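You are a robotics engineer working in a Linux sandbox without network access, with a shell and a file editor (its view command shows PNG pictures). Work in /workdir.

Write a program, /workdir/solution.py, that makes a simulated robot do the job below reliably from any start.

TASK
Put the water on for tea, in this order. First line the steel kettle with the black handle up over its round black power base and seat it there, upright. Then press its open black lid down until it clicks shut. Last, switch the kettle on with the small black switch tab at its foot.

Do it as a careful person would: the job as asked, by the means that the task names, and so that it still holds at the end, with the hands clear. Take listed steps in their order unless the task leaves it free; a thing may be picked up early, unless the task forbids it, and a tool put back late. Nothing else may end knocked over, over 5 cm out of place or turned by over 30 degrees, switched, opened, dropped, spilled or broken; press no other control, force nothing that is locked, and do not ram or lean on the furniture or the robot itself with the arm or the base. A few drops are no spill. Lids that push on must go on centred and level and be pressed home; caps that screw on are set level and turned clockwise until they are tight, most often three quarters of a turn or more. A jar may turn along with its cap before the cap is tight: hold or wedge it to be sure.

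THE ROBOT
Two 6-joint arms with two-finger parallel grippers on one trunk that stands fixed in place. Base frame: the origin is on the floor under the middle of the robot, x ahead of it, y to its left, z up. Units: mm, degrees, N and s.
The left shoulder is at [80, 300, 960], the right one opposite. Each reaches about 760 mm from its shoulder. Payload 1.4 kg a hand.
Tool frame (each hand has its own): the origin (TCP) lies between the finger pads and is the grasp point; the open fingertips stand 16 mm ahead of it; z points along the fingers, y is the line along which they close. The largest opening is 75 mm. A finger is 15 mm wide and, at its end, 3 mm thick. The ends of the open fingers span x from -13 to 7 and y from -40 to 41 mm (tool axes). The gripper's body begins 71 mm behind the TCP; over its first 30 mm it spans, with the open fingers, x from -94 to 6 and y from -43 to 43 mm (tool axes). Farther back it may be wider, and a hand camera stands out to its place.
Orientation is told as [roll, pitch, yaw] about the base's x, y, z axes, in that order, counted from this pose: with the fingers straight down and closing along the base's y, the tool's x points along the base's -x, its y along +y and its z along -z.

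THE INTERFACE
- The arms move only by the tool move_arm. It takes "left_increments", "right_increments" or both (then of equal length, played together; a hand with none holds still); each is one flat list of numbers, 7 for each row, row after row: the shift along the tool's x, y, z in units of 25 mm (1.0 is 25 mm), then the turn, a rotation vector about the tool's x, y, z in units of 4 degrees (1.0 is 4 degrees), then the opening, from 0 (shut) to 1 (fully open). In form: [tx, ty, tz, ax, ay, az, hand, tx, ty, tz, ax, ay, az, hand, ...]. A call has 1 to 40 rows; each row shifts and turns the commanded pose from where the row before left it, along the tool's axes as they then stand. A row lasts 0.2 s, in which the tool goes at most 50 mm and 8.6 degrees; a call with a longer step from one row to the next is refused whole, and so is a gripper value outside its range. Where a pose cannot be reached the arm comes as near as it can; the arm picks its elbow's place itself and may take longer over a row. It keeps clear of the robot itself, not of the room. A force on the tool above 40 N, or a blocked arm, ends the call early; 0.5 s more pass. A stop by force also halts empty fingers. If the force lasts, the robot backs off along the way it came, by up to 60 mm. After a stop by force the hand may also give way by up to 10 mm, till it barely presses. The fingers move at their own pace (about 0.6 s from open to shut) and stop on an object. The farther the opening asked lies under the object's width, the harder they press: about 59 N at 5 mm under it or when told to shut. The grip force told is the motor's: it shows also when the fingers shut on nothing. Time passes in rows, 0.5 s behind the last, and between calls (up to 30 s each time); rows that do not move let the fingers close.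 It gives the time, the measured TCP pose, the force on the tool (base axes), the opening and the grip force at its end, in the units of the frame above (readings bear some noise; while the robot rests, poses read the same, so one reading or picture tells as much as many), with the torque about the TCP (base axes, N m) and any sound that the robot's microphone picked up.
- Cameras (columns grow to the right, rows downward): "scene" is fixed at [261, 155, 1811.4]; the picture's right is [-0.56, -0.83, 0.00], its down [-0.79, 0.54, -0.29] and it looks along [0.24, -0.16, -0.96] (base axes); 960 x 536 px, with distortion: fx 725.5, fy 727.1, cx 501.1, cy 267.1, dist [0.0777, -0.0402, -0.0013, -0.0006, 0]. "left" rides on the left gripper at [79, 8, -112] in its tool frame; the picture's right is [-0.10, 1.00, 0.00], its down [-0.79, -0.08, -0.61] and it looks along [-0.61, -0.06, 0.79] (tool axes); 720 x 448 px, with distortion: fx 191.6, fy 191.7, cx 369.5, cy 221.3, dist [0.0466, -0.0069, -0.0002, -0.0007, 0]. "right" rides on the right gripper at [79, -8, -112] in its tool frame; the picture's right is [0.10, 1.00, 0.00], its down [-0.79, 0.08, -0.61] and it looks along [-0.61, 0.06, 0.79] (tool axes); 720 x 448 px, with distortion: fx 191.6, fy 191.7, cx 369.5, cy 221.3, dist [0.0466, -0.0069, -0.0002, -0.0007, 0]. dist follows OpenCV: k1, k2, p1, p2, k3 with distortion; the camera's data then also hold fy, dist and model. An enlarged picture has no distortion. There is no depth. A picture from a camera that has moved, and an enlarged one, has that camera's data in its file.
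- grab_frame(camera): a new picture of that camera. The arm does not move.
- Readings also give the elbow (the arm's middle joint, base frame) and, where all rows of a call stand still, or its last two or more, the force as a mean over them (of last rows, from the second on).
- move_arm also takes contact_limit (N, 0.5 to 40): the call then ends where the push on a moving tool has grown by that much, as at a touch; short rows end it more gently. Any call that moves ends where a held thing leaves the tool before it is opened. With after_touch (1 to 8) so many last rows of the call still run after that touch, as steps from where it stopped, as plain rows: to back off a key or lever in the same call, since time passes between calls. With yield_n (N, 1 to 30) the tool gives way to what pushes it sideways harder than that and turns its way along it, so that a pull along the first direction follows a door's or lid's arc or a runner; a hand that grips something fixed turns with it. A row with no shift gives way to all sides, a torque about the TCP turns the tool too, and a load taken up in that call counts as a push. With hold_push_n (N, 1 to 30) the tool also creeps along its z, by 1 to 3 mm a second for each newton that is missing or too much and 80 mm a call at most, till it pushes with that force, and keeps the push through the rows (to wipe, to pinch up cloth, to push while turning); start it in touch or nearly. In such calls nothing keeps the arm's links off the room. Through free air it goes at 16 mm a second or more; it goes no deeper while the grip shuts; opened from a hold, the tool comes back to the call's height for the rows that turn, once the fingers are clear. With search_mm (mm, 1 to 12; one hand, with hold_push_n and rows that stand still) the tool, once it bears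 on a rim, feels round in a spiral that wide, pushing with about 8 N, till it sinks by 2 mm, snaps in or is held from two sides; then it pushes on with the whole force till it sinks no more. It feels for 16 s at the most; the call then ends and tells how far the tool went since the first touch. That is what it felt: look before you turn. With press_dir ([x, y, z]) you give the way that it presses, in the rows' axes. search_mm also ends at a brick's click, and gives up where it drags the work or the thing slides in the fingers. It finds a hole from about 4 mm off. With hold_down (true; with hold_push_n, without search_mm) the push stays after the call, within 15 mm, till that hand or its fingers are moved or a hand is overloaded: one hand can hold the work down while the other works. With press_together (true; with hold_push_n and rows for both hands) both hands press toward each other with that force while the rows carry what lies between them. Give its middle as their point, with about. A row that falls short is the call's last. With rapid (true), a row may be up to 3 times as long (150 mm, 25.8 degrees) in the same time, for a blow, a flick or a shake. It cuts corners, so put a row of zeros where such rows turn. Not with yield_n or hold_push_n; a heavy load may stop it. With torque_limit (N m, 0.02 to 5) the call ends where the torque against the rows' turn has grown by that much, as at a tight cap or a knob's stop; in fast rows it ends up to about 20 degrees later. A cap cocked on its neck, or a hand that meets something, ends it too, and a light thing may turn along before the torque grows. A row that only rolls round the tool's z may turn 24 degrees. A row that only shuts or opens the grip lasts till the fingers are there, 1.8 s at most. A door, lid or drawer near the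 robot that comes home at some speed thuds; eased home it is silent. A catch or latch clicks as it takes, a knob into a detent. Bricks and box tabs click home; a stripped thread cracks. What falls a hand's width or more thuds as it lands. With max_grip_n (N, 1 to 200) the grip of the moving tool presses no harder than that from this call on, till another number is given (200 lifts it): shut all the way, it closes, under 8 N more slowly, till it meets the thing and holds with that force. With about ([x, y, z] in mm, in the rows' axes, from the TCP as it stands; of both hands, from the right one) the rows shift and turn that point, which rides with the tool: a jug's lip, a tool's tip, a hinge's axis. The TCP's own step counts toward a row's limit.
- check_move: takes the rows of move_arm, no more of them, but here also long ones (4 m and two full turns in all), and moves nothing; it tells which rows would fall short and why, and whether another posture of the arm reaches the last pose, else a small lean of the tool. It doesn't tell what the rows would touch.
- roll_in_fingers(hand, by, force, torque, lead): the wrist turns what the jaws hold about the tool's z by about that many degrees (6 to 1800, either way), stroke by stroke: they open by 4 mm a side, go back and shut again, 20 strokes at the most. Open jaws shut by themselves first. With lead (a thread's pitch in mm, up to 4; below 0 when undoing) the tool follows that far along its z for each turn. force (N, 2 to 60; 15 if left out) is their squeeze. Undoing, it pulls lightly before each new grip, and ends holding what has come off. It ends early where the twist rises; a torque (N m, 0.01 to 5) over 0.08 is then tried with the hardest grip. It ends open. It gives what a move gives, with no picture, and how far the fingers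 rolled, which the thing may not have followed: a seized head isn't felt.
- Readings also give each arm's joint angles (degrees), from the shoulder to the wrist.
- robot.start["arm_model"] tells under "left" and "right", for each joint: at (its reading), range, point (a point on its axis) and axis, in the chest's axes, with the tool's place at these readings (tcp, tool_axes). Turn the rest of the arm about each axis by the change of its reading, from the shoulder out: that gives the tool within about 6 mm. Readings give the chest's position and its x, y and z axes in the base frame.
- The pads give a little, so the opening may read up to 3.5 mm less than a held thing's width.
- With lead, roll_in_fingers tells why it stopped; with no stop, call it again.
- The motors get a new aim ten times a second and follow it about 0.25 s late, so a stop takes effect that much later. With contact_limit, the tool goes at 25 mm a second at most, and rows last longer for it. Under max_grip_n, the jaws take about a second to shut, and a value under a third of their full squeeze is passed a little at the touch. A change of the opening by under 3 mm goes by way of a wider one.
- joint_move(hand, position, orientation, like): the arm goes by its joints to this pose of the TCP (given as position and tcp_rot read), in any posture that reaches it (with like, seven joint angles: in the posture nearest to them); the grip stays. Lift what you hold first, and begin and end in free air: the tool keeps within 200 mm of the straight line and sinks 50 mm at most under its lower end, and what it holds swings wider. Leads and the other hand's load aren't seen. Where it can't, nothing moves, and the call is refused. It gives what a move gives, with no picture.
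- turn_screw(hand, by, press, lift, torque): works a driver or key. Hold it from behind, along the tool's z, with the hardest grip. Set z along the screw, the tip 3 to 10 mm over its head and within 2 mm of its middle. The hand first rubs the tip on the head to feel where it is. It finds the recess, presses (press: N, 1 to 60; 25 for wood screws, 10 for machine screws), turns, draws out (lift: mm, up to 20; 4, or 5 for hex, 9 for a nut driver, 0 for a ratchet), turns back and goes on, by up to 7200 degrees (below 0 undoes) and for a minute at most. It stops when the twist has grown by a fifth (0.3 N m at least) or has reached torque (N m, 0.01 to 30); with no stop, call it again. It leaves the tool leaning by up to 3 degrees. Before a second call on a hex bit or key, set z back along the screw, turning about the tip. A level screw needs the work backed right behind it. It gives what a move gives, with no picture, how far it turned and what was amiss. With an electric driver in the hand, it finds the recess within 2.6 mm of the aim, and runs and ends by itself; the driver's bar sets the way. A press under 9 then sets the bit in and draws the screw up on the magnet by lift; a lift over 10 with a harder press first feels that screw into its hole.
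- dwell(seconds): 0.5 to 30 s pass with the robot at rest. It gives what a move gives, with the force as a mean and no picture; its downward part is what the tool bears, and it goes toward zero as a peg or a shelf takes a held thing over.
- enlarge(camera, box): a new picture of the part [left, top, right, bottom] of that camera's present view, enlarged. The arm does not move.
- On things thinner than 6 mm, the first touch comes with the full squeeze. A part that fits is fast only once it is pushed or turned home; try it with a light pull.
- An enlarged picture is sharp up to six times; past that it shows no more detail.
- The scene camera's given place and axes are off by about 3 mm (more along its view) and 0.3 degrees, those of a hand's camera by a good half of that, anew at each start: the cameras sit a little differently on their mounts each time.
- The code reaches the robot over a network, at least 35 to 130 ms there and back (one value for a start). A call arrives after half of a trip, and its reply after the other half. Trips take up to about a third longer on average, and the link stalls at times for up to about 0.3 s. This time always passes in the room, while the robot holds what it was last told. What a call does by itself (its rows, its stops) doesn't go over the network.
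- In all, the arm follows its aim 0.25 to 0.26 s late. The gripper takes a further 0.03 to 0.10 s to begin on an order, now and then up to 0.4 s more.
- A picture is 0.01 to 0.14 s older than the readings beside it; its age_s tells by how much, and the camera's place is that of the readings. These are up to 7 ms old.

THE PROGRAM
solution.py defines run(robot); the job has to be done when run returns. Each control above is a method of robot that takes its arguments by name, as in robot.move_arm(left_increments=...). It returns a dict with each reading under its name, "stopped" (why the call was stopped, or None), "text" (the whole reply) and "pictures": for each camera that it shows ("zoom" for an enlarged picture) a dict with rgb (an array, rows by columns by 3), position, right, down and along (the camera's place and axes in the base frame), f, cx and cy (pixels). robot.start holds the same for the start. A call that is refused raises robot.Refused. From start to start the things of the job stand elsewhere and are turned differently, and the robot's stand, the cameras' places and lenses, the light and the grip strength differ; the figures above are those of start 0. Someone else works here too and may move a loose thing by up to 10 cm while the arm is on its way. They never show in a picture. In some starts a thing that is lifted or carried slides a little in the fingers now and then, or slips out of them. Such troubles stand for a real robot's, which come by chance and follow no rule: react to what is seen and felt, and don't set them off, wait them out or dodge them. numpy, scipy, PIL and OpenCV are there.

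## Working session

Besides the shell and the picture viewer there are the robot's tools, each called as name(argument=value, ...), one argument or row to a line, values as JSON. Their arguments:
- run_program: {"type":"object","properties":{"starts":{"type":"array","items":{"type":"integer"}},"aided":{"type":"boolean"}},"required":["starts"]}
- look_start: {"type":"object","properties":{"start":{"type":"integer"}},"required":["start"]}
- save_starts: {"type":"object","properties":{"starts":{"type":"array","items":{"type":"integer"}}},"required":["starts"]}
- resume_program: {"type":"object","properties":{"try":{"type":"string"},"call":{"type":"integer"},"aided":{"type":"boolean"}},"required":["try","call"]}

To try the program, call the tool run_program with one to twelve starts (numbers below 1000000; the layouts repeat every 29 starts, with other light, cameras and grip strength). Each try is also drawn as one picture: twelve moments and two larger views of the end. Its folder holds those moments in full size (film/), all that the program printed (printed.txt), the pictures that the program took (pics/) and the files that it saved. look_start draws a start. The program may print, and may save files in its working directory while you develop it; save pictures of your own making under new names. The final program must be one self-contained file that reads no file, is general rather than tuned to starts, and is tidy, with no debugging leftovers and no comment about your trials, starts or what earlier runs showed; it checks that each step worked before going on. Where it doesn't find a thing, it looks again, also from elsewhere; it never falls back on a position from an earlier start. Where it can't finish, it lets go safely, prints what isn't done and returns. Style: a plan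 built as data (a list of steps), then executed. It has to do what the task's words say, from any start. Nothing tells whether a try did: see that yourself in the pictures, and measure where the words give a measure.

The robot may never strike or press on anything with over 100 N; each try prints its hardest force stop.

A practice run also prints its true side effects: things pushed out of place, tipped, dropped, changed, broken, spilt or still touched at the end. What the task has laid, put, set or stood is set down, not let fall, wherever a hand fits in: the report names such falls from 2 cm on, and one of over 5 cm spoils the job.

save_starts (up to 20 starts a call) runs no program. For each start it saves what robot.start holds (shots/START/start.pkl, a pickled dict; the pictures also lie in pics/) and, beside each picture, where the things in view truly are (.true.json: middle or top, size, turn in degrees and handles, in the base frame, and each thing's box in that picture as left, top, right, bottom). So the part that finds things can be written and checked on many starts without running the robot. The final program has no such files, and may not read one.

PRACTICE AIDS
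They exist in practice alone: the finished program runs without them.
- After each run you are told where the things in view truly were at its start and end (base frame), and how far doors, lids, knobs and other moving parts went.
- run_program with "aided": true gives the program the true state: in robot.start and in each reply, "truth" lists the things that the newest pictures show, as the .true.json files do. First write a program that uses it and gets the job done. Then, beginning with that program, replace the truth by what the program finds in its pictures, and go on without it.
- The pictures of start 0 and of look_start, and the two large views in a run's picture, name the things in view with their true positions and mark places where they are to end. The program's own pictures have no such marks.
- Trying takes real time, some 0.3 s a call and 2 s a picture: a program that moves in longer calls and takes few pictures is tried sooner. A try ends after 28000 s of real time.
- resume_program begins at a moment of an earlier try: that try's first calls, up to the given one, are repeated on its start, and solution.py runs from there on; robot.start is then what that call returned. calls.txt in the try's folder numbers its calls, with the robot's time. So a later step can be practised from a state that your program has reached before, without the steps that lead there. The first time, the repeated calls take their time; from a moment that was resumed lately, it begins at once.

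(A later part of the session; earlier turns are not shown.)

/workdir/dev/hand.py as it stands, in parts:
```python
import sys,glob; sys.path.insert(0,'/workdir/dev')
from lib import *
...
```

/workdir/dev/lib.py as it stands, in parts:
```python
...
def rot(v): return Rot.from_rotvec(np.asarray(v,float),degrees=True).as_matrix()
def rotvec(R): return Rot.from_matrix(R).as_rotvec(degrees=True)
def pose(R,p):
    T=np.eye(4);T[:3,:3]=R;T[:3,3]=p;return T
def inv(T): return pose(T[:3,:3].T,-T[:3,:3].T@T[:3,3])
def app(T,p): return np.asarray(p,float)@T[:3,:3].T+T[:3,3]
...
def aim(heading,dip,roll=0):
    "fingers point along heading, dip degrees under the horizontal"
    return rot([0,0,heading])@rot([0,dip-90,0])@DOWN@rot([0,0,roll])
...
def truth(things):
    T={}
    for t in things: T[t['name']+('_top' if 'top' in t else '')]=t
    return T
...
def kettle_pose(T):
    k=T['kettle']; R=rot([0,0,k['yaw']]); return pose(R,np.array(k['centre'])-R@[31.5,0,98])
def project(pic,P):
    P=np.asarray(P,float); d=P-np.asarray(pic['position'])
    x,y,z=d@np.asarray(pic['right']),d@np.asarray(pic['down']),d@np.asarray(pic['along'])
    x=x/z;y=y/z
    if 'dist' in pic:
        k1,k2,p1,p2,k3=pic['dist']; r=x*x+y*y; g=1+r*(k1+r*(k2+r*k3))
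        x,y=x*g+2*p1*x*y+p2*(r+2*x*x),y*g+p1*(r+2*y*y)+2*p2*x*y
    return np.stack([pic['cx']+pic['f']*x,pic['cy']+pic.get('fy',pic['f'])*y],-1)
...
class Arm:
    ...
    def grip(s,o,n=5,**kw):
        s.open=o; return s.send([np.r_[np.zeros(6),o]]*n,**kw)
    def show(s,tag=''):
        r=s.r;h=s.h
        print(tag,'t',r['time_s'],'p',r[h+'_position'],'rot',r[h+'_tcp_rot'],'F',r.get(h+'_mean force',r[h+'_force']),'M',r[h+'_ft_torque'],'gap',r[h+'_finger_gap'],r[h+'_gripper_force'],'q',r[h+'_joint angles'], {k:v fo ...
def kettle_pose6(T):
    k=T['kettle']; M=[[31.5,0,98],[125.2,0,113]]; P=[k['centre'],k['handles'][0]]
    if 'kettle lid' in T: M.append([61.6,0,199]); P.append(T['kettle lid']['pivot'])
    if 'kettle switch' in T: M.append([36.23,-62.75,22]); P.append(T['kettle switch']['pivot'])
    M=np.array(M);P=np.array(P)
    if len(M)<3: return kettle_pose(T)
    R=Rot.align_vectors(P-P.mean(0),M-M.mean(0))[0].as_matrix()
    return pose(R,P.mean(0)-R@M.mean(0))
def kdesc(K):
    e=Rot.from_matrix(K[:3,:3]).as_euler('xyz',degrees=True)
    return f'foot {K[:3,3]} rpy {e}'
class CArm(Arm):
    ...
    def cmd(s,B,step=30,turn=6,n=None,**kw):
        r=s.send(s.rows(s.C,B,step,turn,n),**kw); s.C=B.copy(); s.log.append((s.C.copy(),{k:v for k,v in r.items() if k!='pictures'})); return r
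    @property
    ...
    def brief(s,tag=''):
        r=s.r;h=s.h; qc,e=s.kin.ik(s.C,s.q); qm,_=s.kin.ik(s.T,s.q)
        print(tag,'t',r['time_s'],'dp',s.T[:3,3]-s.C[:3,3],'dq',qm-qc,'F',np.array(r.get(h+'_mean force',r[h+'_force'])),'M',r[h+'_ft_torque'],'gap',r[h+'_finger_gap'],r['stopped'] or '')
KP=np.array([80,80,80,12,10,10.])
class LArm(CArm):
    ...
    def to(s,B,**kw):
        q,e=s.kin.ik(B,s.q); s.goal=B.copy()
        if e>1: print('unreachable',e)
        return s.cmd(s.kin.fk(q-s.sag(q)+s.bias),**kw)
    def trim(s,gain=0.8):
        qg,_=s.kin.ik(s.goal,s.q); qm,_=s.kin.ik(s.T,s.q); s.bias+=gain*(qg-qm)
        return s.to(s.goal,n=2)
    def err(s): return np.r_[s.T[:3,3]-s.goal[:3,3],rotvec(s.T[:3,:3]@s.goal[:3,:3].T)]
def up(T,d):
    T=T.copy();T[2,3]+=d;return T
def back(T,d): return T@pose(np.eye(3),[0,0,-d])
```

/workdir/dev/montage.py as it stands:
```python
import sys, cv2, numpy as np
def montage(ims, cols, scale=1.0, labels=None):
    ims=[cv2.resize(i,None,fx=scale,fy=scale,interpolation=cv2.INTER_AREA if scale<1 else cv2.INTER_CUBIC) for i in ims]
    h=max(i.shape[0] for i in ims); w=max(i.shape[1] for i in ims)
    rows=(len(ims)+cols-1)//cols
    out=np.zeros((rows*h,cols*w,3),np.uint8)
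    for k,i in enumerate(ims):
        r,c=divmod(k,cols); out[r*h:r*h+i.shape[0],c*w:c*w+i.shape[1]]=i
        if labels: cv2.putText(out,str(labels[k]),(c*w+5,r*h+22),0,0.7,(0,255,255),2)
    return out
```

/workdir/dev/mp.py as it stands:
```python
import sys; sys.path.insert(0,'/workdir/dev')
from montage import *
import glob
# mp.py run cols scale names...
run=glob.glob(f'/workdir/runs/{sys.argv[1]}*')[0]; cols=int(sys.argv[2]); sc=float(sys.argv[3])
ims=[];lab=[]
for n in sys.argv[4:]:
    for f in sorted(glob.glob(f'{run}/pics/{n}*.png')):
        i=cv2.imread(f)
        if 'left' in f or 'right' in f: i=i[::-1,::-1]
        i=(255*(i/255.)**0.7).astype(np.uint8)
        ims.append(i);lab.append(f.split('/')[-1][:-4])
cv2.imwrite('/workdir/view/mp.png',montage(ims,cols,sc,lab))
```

View /workdir/view/hand.png

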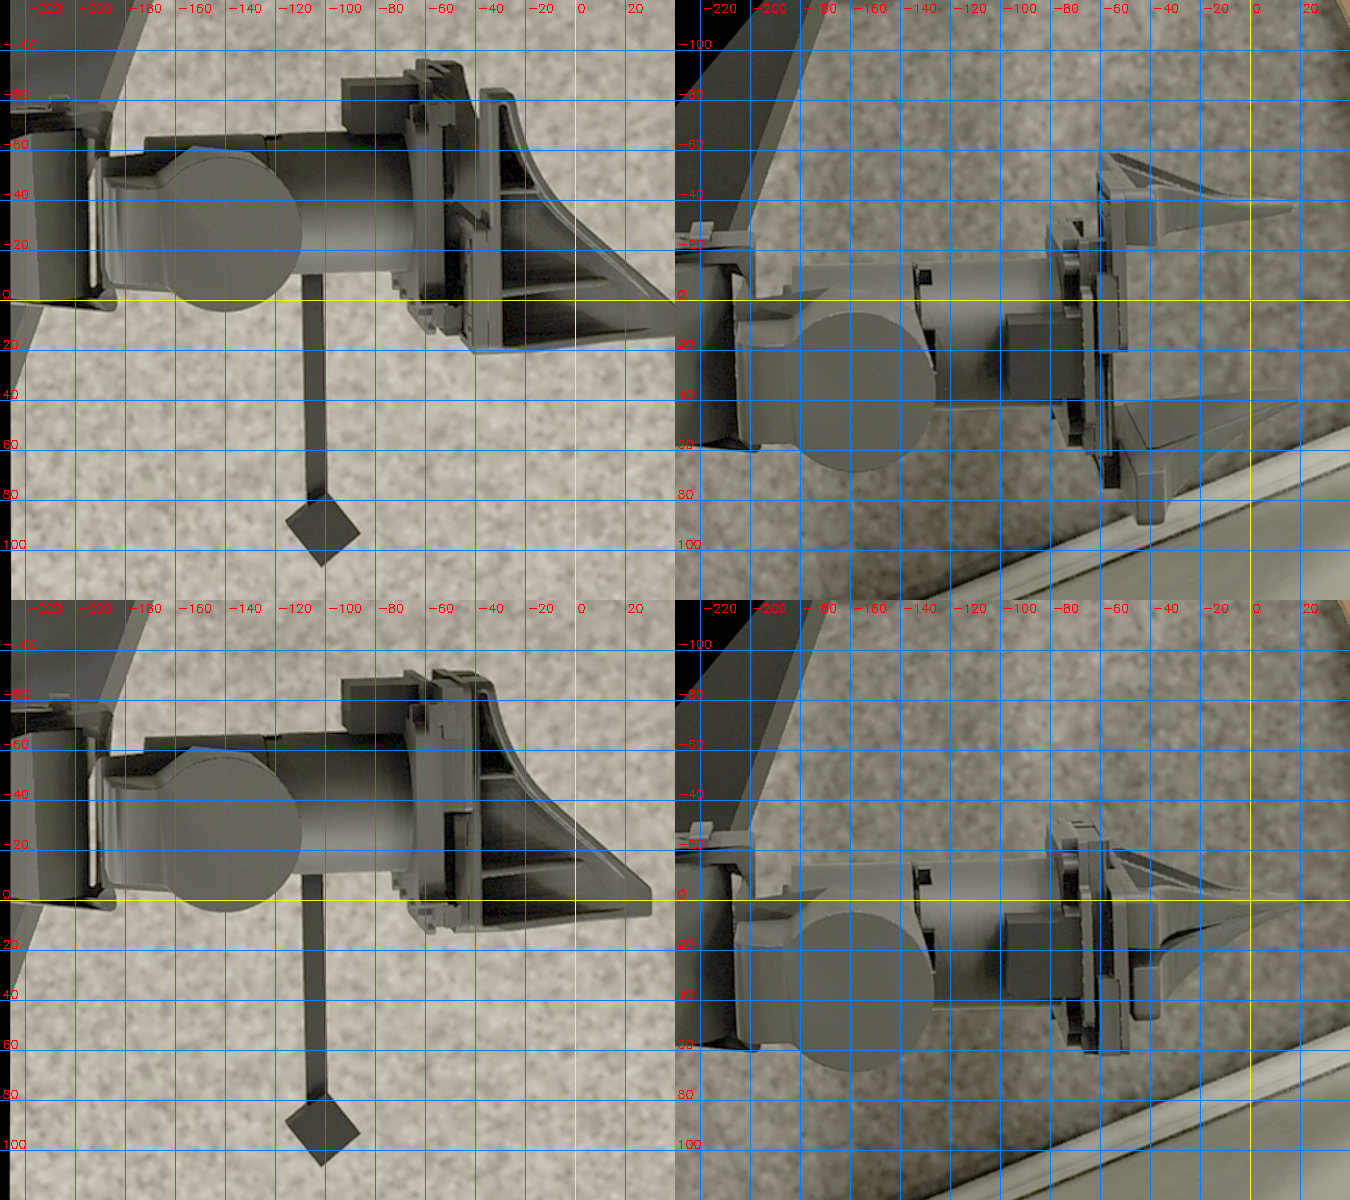

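```bash
cd /workdir; cat > solution.py <<'E'
import sys; sys.path.insert(0,'/workdir/dev')
from lib import *
import lib
lib.KP[3]=10
def run(robot):
    a=LArm(robot,'left'); h='left'
    robot.grab_frame(camera='scene')
    def kk(): return kettle_pose6(truth(a.r['truth']))
    g=pose(aim(125,0,-90),[91,0,180])
    K=kettle_pose(truth(a.r['truth']))
    P=back(K@g,70)
    a.open=0.8
    a.to(pose(P[:3,:3],[380,150,980])); a.to(P); a.brief('pre')
    K=kettle_pose(truth(a.r['truth'])); G=K@g
    a.to(back(G,50)); a.trim(); robot.grab_frame(camera=h)
    a.to(back(G,10),step=10); a.trim(); a.to(G); a.brief('at'); print(kdesc(kk()))
    robot.grab_frame(camera=h)
    sc=robot.start['pictures']['scene']; c=project(sc,G[:3,3]); box=[int(c[0]-100),int(c[1]-80),int(c[0]+100),int(c[1]+80)]
    robot.enlarge(camera='scene',box=box)
    a.grip(0,6); print('grip',a.r[h+'_gripper_force'],a.r[h+'_finger_gap'])
    g0=inv(kk())@a.T; print('tcp in kettle',g0[:3,3])
    def rep(tag):
        k=kk(); g1=inv(k)@a.T
        print(tag,'err',a.err(),kdesc(k),'| slip',g1[:3,3]-g0[:3,3],rotvec(g1[:3,:3]@g0[:3,:3].T),'F',np.array(a.r[h+'_force']),'M',a.r[h+'_ft_torque'],'gap',a.r[h+'_finger_gap'],a.r['stopped'] or '')
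    a.com=app(inv(g),[5,0,80]); a.bias[:]=0
    for w in (4,7,9):
        a.weight=w; a.to(G,n=5); rep(f'load{w}')
    a.to(up(G,25),n=5); rep('up  ')
    a.trim(); rep('trim'); a.trim(); rep('trim')
    a.grip(0,10); rep('hold'); a.brief()
    robot.grab_frame(camera=h); robot.enlarge(camera='scene',box=box)
    a.to(up(G,50),n=5); a.grip(0,5); rep('up  '); a.brief()
    a.to(up(G,20),n=5); a.grip(0,5); rep('dn  '); a.brief()
    pickle.dump(a.log,open('log.pkl','wb'))
E
```

```text
(no output)
```

run_program(
  starts=[1],
  aided=true,
)

```text
start 1: the program ran to its end; ended at 32 s after 25 calls; force stops 0; side effects: none; picture: runs/007_start1/film.png
truly, at the start (base frame, mm): kettle middle [494.0, -86.0, 858.0], turned -135.0 degrees; kettle base top [718.0, 118.0, 777.0], turned 172.0 degrees; kettle lid middle [479.0, -102.0, 1016.0], turned to 81.8 degrees (shut 0.0, open 82.0); kettle switch middle [409.0, -35.0, 782.0], turned to 0.0 degrees (shut 0.0, open 14.0); gym card middle [612.0, -216.0, 761.0], turned -130.0 degrees; library card middle [665.0, -269.0, 761.0], turned -135.0 degrees; kettle base middle [718.0, 118.0, 771.0], turned -98.0 degrees; old drive middle [799.0, -389.0, 765.0], turned -50.0 degrees
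truly, at the end (base frame, mm): kettle middle [493.0, -95.0, 858.0], turned -128.0 degrees; kettle base top [718.0, 118.0, 777.0], turned 172.0 degrees; kettle lid middle [480.0, -112.0, 1016.0], turned to 82.0 degrees (shut 0.0, open 82.0); kettle switch middle [403.0, -54.0, 782.0], turned to 0.0 degrees (shut 0.0, open 14.0); gym card middle [612.0, -216.0, 761.0], turned -130.0 degrees; library card middle [665.0, -269.0, 761.0], turned -135.0 degrees; card shredder middle [834.0, -156.0, 860.0], turned -45.0 degrees; card shredder power button middle [822.0, -252.0, 930.0], slid to -0.0 (shut 0.0, open 2.0); kettle base middle [718.0, 118.0, 771.0], turned -98.0 degrees; old drive middle [799.0, -389.0, 765.0], turned -50.0 degrees
truly, parts that move: kettle lid turns from 0 (shut) to 82 (open) degrees: 81.8 at the start, 81.8 to 82 on the way, 82 at the end; kettle switch turns from 0 (shut) to 14 (open) degrees: 0 at the start, 0 to 0 on the way, 0 at the end; card shredder power button slides from 0 (shut) to 2 (open) mm: -0 at the start, -0 to -0 on the way, -0 at the end
unreachable 2.460656809787606
pre t 7.2 dp [1.2 1.5 5. ] dq [-0.2 -0.7  0.1 -0.   0.   0.3] F [-0.3  4.3  3.3] M [-0.06, -0.01, -0.03] gap 60.1 
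at t 12.4 dp [-1.8  2.   3. ] dq [ 0.2 -0.9  0.6  0.4  0.5  0.2] F [-2.9  2.8  1.7] M [-0.13, -0.07, 0.09] gap 60.1 
foot [516.6 -65.8 760. ] rpy [   0.    -0.  -132.5]
grip 40.8 0.0
tcp in kettle [ 80.6 -11.6 162. ]
load4 err [ 1.2 -0.7 27.  -4.2 -3.3 -0.1] foot [512.5 -70.6 759.7] rpy [  -0.    -0.3 -128.5] | slip [ 2.9  1.2 44.9] [ 8.  -2.4 -0.2] F [-0.3  1.2 -4.6] M [-0.02, -0.02, -0.02] gap 0.0 
load7 err [ 2.7  0.6 55.4 -8.3 -6.   0.3] foot [512.5 -70.6 759.7] rpy [  -0.    -0.3 -128.5] | slip [ 1.1  1.6 73.3] [12.6 -3.8  0.1] F [ 1.1 -1.9 -4.8] M [-0.04, 0.0, 0.04] gap 0.0 
load9 err [  1.5   1.2  76.  -11.1  -8.5   0.3] foot [512.5 -70.6 759.7] rpy [  -0.    -0.3 -128.5] | slip [ 1.5  0.3 93.9] [16.3 -4.5  0.1] F [-0.5  1.6 -3. ] M [-0.04, 0.03, -0.02] gap 0.0 
up   err [  0.1   2.2  79.2 -11.8  -9.    0.3] foot [512.5 -70.6 759.7] rpy [  -0.    -0.3 -128.5] | slip [  1.7  -1.5 122.1] [17.1 -4.7  0.1] F [ 0.3 -0.2 -2.8] M [-0.11, -0.02, -0.03] gap 0.0 
trim err [ 1.5 -1.6 34.7 -3.5 -2.8 -0. ] foot [512.5 -70.6 759.7] rpy [  -0.    -0.3 -128.5] | slip [ 3.6  2.  77.6] [ 7.2 -2.1 -0.1] F [-0.1  0.6  2.5] M [-0.01, -0.11, -0.07] gap 0.0 
trim err [ 1.  -0.3  6.2 -0.6 -0.7  0.1] foot [512.5 -70.6 759.7] rpy [  -0.    -0.3 -128.5] | slip [ 2.8  0.8 49.1] [ 3.7 -1.2  0. ] F [-1.1  2.8  3.1] M [0.1, 0.01, -0.02] gap 0.0 
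hold err [ 0.7 -0.5  5.9 -0.6 -0.7  0. ] foot [512.5 -70.6 759.7] rpy [  -0.    -0.3 -128.5] | slip [ 3.1  0.7 48.8] [ 3.7 -1.2 -0.1] F [-0.2 -0.4  1.3] M [0.0, -0.02, -0.02] gap 0.0 
 t 25.8 dp [ 2.1 -0.3  8.9] dq [-0.2 -0.4 -0.5 -0.6 -0.1 -0.6] F [0.  0.6 1.8] M [0.0, -0.02, -0.02] gap 0.0 
up   err [  0.3  -0.  -11.6   0.9   0.4   0. ] foot [512.5 -70.6 759.7] rpy [  -0.    -0.3 -128.5] | slip [ 3.   0.1 56.3] [ 1.9 -0.7 -0. ] F [-0.2  0.1 -3. ] M [-0.02, -0.06, -0.01] gap 0.0 
 t 29.1 dp [ 1.4  0.5 -9.2] dq [-0.2  1.2 -0.  -0.7 -0.1 -0.5] F [ 0.6 -0.5 -2.6] M [-0.02, -0.06, -0.01] gap 0.0 
dn   err [ 0.6 -0.7  2.   0.2 -0.1 -0. ] foot [512.5 -70.6 759.7] rpy [  -0.    -0.3 -128.5] | slip [ 3.3  0.8 39.9] [ 2.8 -0.9 -0.1] F [-0.1 -0.2  1.5] M [0.05, 0.01, -0.02] gap 0.0 
 t 32.2 dp [ 2.  -0.6  5.1] dq [-0.2 -0.4 -0.5  0.4 -0.1 -0.5] F [0.2 0.4 2.1] M [0.05, 0.01, -0.02] gap 0.0
```

```bash
cd /workdir; head -c 2200 runs/007*/printed.txt | tr -s ' '; python3 dev/mp.py 007 2 0.9 01 02
```

```text
unreachable 2.460656809787606
pre t 7.2 dp [1.2 1.5 5. ] dq [-0.2 -0.7 0.1 -0. 0. 0.3] F [-0.3 4.3 3.3] M [-0.06, -0.01, -0.03] gap 60.1 
at t 12.4 dp [-1.8 2. 3. ] dq [ 0.2 -0.9 0.6 0.4 0.5 0.2] F [-2.9 2.8 1.7] M [-0.13, -0.07, 0.09] gap 60.1 
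foot [516.6 -65.8 760. ] rpy [ 0. -0. -132.5]
grip 40.8 0.0
tcp in kettle [ 80.6 -11.6 162. ]
load4 err [ 1.2 -0.7 27. -4.2 -3.3 -0.1] foot [512.5 -70.6 759.7] rpy [ -0. -0.3 -128.5] | slip [ 2.9 1.2 44.9] [ 8. -2.4 -0.2] F [-0.3 1.2 -4.6] M [-0.02, -0.02, -0.02] gap 0.0 
load7 err [ 2.7 0.6 55.4 -8.3 -6. 0.3] foot [512.5 -70.6 759.7] rpy [ -0. -0.3 -128.5] | slip [ 1.1 1.6 73.3] [12.6 -3.8 0.1] F [ 1.1 -1.9 -4.8] M [-0.04, 0.0, 0.04] gap 0.0 
load9 err [ 1.5 1.2 76. -11.1 -8.5 0.3] foot [512.5 -70.6 759.7] rpy [ -0. -0.3 -128.5] | slip [ 1.5 0.3 93.9] [16.3 -4.5 0.1] F [-0.5 1.6 -3. ] M [-0.04, 0.03, -0.02] gap 0.0 
up err [ 0.1 2.2 79.2 -11.8 -9. 0.3] foot [512.5 -70.6 759.7] rpy [ -0. -0.3 -128.5] | slip [ 1.7 -1.5 122.1] [17.1 -4.7 0.1] F [ 0.3 -0.2 -2.8] M [-0.11, -0.02, -0.03] gap 0.0 
trim err [ 1.5 -1.6 34.7 -3.5 -2.8 -0. ] foot [512.5 -70.6 759.7] rpy [ -0. -0.3 -128.5] | slip [ 3.6 2. 77.6] [ 7.2 -2.1 -0.1] F [-0.1 0.6 2.5] M [-0.01, -0.11, -0.07] gap 0.0 
trim err [ 1. -0.3 6.2 -0.6 -0.7 0.1] foot [512.5 -70.6 759.7] rpy [ -0. -0.3 -128.5] | slip [ 2.8 0.8 49.1] [ 3.7 -1.2 0. ] F [-1.1 2.8 3.1] M [0.1, 0.01, -0.02] gap 0.0 
hold err [ 0.7 -0.5 5.9 -0.6 -0.7 0. ] foot [512.5 -70.6 759.7] rpy [ -0. -0.3 -128.5] | slip [ 3.1 0.7 48.8] [ 3.7 -1.2 -0.1] F [-0.2 -0.4 1.3] M [0.0, -0.02, -0.02] gap 0.0 
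 t 25.8 dp [ 2.1 -0.3 8.9] dq [-0.2 -0.4 -0.5 -0.6 -0.1 -0.6] F [0. 0.6 1.8] M [0.0, -0.02, -0.02] gap 0.0 
up err [ 0.3 -0. -11.6 0.9 0.4 0. ] foot [512.5 -70.6 759.7] rpy [ -0. -0.3 -128.5] | slip [ 3. 0.1 56.3] [ 1.9 -0.7 -0. ] F [-0.2 0.1 -3. ] M [-0.02, -0.06, -0.01] gap 0.0 
 t 29.1 dp [ 1.4 0.5 -9.2] dq [-0.2 1.2 -0. -0.7 -0.1 -0.5] F [ 0.6 -0.5 -2.6] M [-0.02, -0.06, -0.01] gap 0.0 
dn err [ 0.6 -0.7 2. 0.2 -0.1 -0. ] foot [512.5 -70.6 759.7] rpy [ -0. -0.3 -128.5] | slip [ 3.3 0.8
```

```bash
cd /workdir; ls runs/007*/pics/*.png | xargs -n1 basename | tr '\n' ' '; python3 dev/mp.py 007 2 0.8 00[5-9] 01
```

```text
000_left.png 000_right.png 000_scene.png 001_scene.png 007_left.png 012_left.png 013_zoom.png 024_left.png 025_zoom.png 
```

View /workdir/view/mp.png

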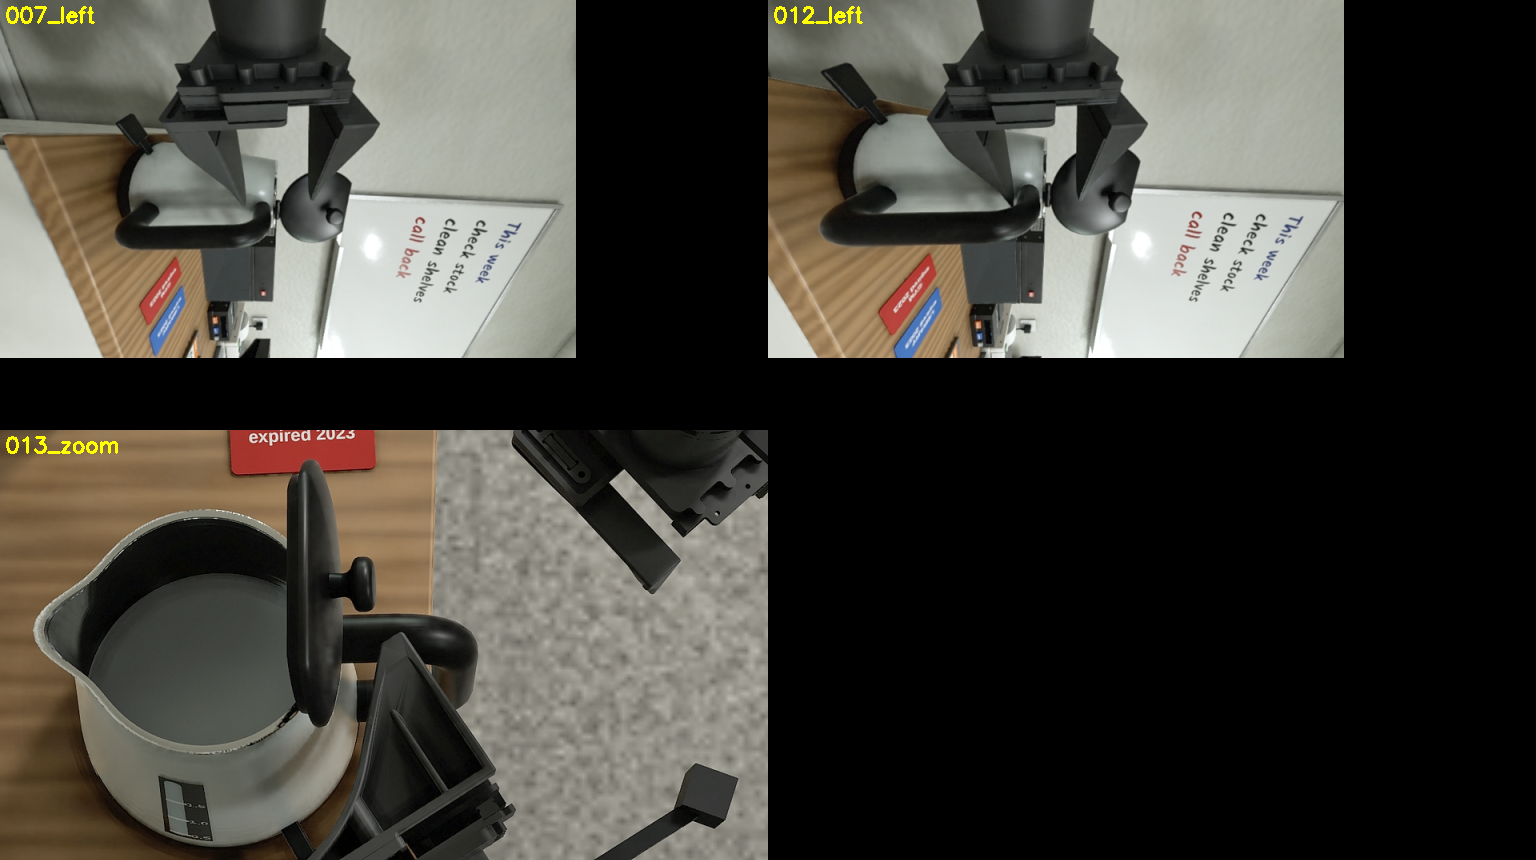

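```bash
cd /workdir; cat > solution.py <<'E'
import sys; sys.path.insert(0,'/workdir/dev')
from lib import *
def run(robot):
    a=LArm(robot,'left'); h='left'
    T=truth(robot.start['truth']); K=kettle_pose(T); b=np.array(T['kettle base_top']['top'])
    sc=robot.start['pictures']['scene']; out=[]
    def zoom(p,rad,tag):
        c=project(sc,p); s=rad*sc['f']/np.linalg.norm(p-sc['position'])
        r=robot.enlarge(camera='scene',box=[int(max(0,c[0]-s)),int(max(0,c[1]-s)),int(min(959,c[0]+s)),int(min(535,c[1]+s))])
        out.append((tag,r['pictures']['zoom'],truth(r['truth']),None))
    zoom(app(K,[25,0,140]),150,'kettle'); zoom(b,110,'base')
    yaw=T['kettle']['yaw']%360
    g=pose(aim(125,0,-90),[91,0,180]) if yaw>170 else pose(aim(235,0,90),[91,0,180])
    P=back(K@g,70)
    a.open=0.8
    a.to(pose(rot([0,0,-20])@aim(0,0,-90 if yaw>170 else 90),[400,150,1000])); a.to(P)
    def shot(tag):
        r=robot.grab_frame(camera=h); out.append((tag,r['pictures'][h],truth(r['truth']),a.T))
    shot('pre'); zoom(app(K,[25,0,140]),150,'kettle_pre')
    if yaw>200:
        a.to(K@pose(aim(100,15,-90),[120,-130,120])); shot('side')
        a.to(K@pose(aim(100,0,-90),[120,-130,260])); shot('high')
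        a.to(K@pose(aim(85,30,0),[50,-150,150])); shot('side0')
    pickle.dump(out,open('views.pkl','wb'))
E
```

```text
(no output)
```

run_program(
  starts=[17,7,3],
  aided=true,
)

```text
start 17: the program ran to its end; ended at 15 s after 12 calls; force stops 0; side effects: none; picture: runs/008_start17/film.png
truly, at the start (base frame, mm): kettle middle [546.0, -67.0, 858.0], turned -135.0 degrees; kettle base top [690.0, 211.0, 777.0], turned 40.0 degrees; kettle lid middle [531.0, -83.0, 1016.0], turned to 81.8 degrees (shut 0.0, open 82.0); kettle switch middle [461.0, -16.0, 782.0], turned to 0.0 degrees (shut 0.0, open 14.0); gym card middle [664.0, -197.0, 761.0], turned -130.0 degrees; kettle base middle [690.0, 211.0, 771.0], turned 130.0 degrees; library card middle [717.0, -250.0, 761.0], turned -135.0 degrees; old drive middle [799.0, -318.0, 765.0], turned -50.0 degrees; card shredder power button middle [822.0, -182.0, 930.0], slid to -0.0 (shut 0.0, open 2.0)
truly, at the end (base frame, mm): kettle middle [546.0, -67.0, 858.0], turned -135.0 degrees; kettle base top [690.0, 211.0, 777.0], turned 40.0 degrees; kettle lid middle [531.0, -83.0, 1016.0], turned to 81.8 degrees (shut 0.0, open 82.0); kettle switch middle [461.0, -16.0, 782.0], turned to 0.0 degrees (shut 0.0, open 14.0); gym card middle [664.0, -197.0, 761.0], turned -130.0 degrees; library card middle [717.0, -250.0, 761.0], turned -135.0 degrees; kettle base middle [690.0, 211.0, 771.0], turned 130.0 degrees; old drive middle [799.0, -318.0, 765.0], turned -50.0 degrees; card shredder middle [834.0, -85.0, 860.0], turned -45.0 degrees; card shredder power button middle [822.0, -182.0, 930.0], slid to -0.0 (shut 0.0, open 2.0)
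truly, parts that move: kettle lid turns from 0 (shut) to 82 (open) degrees: 81.8 at the start, 81.8 to 81.8 on the way, 81.8 at the end; kettle switch turns from 0 (shut) to 14 (open) degrees: 0 at the start, 0 to 0 on the way, 0 at the end; card shredder power button slides from 0 (shut) to 2 (open) mm: -0 at the start, -0 to -0 on the way, -0 at the end

start 7: the program ran to its end; ended at 8 s after 6 calls; force stops 0; side effects: none; picture: runs/008_start7/film.png
truly, at the start (base frame, mm): kettle middle [512.0, -93.0, 858.0], turned 141.0 degrees; kettle base top [704.0, 52.0, 777.0], turned 111.0 degrees; kettle lid middle [495.0, -79.0, 1016.0], turned to 81.8 degrees (shut 0.0, open 82.0); kettle switch middle [554.0, -2.0, 782.0], turned to 0.0 degrees (shut 0.0, open 14.0); gym card middle [622.0, -226.0, 761.0], turned -130.0 degrees; library card middle [675.0, -279.0, 761.0], turned -135.0 degrees; kettle base middle [704.0, 52.0, 771.0], turned -159.0 degrees; old drive middle [799.0, -389.0, 765.0], turned -50.0 degrees
truly, at the end (base frame, mm): kettle middle [512.0, -93.0, 858.0], turned 141.0 degrees; kettle base top [704.0, 52.0, 777.0], turned 111.0 degrees; kettle lid middle [495.0, -79.0, 1016.0], turned to 81.8 degrees (shut 0.0, open 82.0); kettle switch middle [554.0, -2.0, 782.0], turned to 0.0 degrees (shut 0.0, open 14.0); gym card middle [622.0, -226.0, 761.0], turned -130.0 degrees; library card middle [675.0, -279.0, 761.0], turned -135.0 degrees; kettle base middle [704.0, 52.0, 771.0], turned -159.0 degrees
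truly, parts that move: kettle lid turns from 0 (shut) to 82 (open) degrees: 81.8 at the start, 81.8 to 81.8 on the way, 81.8 at the end; kettle switch turns from 0 (shut) to 14 (open) degrees: 0 at the start, 0 to 0 on the way, 0 at the end

start 3: the program ran to its end; ended at 15 s after 12 calls; force stops 0; side effects: none; picture: runs/008_start3/film.png
truly, at the start (base frame, mm): kettle middle [550.0, 77.0, 858.0], turned -149.0 degrees; kettle base top [733.0, 267.0, 777.0], turned -125.0 degrees; kettle lid middle [532.0, 66.0, 1016.0], turned to 81.8 degrees (shut 0.0, open 82.0); kettle switch middle [480.0, 148.0, 782.0], turned to 0.0 degrees (shut 0.0, open 14.0); gym card middle [665.0, -127.0, 761.0], turned -130.0 degrees; kettle base middle [733.0, 267.0, 771.0], turned -35.0 degrees; library card middle [718.0, -180.0, 761.0], turned -135.0 degrees; old drive middle [799.0, -247.0, 765.0], turned -50.0 degrees
truly, at the end (base frame, mm): kettle middle [550.0, 77.0, 858.0], turned -149.0 degrees; kettle base top [733.0, 267.0, 777.0], turned -125.0 degrees; kettle lid middle [532.0, 66.0, 1016.0], turned to 81.8 degrees (shut 0.0, open 82.0); kettle switch middle [480.0, 148.0, 782.0], turned to 0.0 degrees (shut 0.0, open 14.0); kettle base middle [733.0, 267.0, 771.0], turned -35.0 degrees; gym card middle [665.0, -127.0, 761.0], turned -130.0 degrees; library card middle [718.0, -180.0, 761.0], turned -135.0 degrees; old drive middle [799.0, -247.0, 765.0], turned -50.0 degrees; card shredder middle [834.0, -14.0, 860.0], turned -45.0 degrees
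truly, parts that move: kettle lid turns from 0 (shut) to 82 (open) degrees: 81.8 at the start, 81.8 to 81.8 on the way, 81.8 at the end; kettle switch turns from 0 (shut) to 14 (open) degrees: 0 at the start, 0 to 0 on the way, 0 at the end; card shredder power button slides from 0 (shut) to 2 (open) mm: -0 at the start, -0 to -0 on the way, -0 at the end
unreachable 34.00387317130943
```

```bash
cd /workdir; python3 - <<'E'
import sys; sys.path.insert(0,'dev')
from lib import *; from montage import montage
g=lambda i:(255*(i[:,:,::-1]/255.)**0.7).astype(np.uint8)
v=pickle.load(open('runs/008_start17/views.pkl','rb')); w=pickle.load(open('runs/008_start7/views.pkl','rb'))
ims=[g(v[0][1]['rgb'][:,200:760]),g(w[0][1]['rgb'][:,200:760]),g(v[1][1]['rgb'][:,200:760])]
r=lambda i:cv2.resize(g(np.rot90(i,-1)[100:650]),None,fx=1.25,fy=1.25)
ims+=[r(v[2][1]['rgb']),r(v[4][1]['rgb']),r(v[5][1]['rgb'])]
cv2.imwrite('view/a.png',np.vstack([montage(ims[:3],3),montage(ims[3:],3)]))
E
```

```text
(no output)
```

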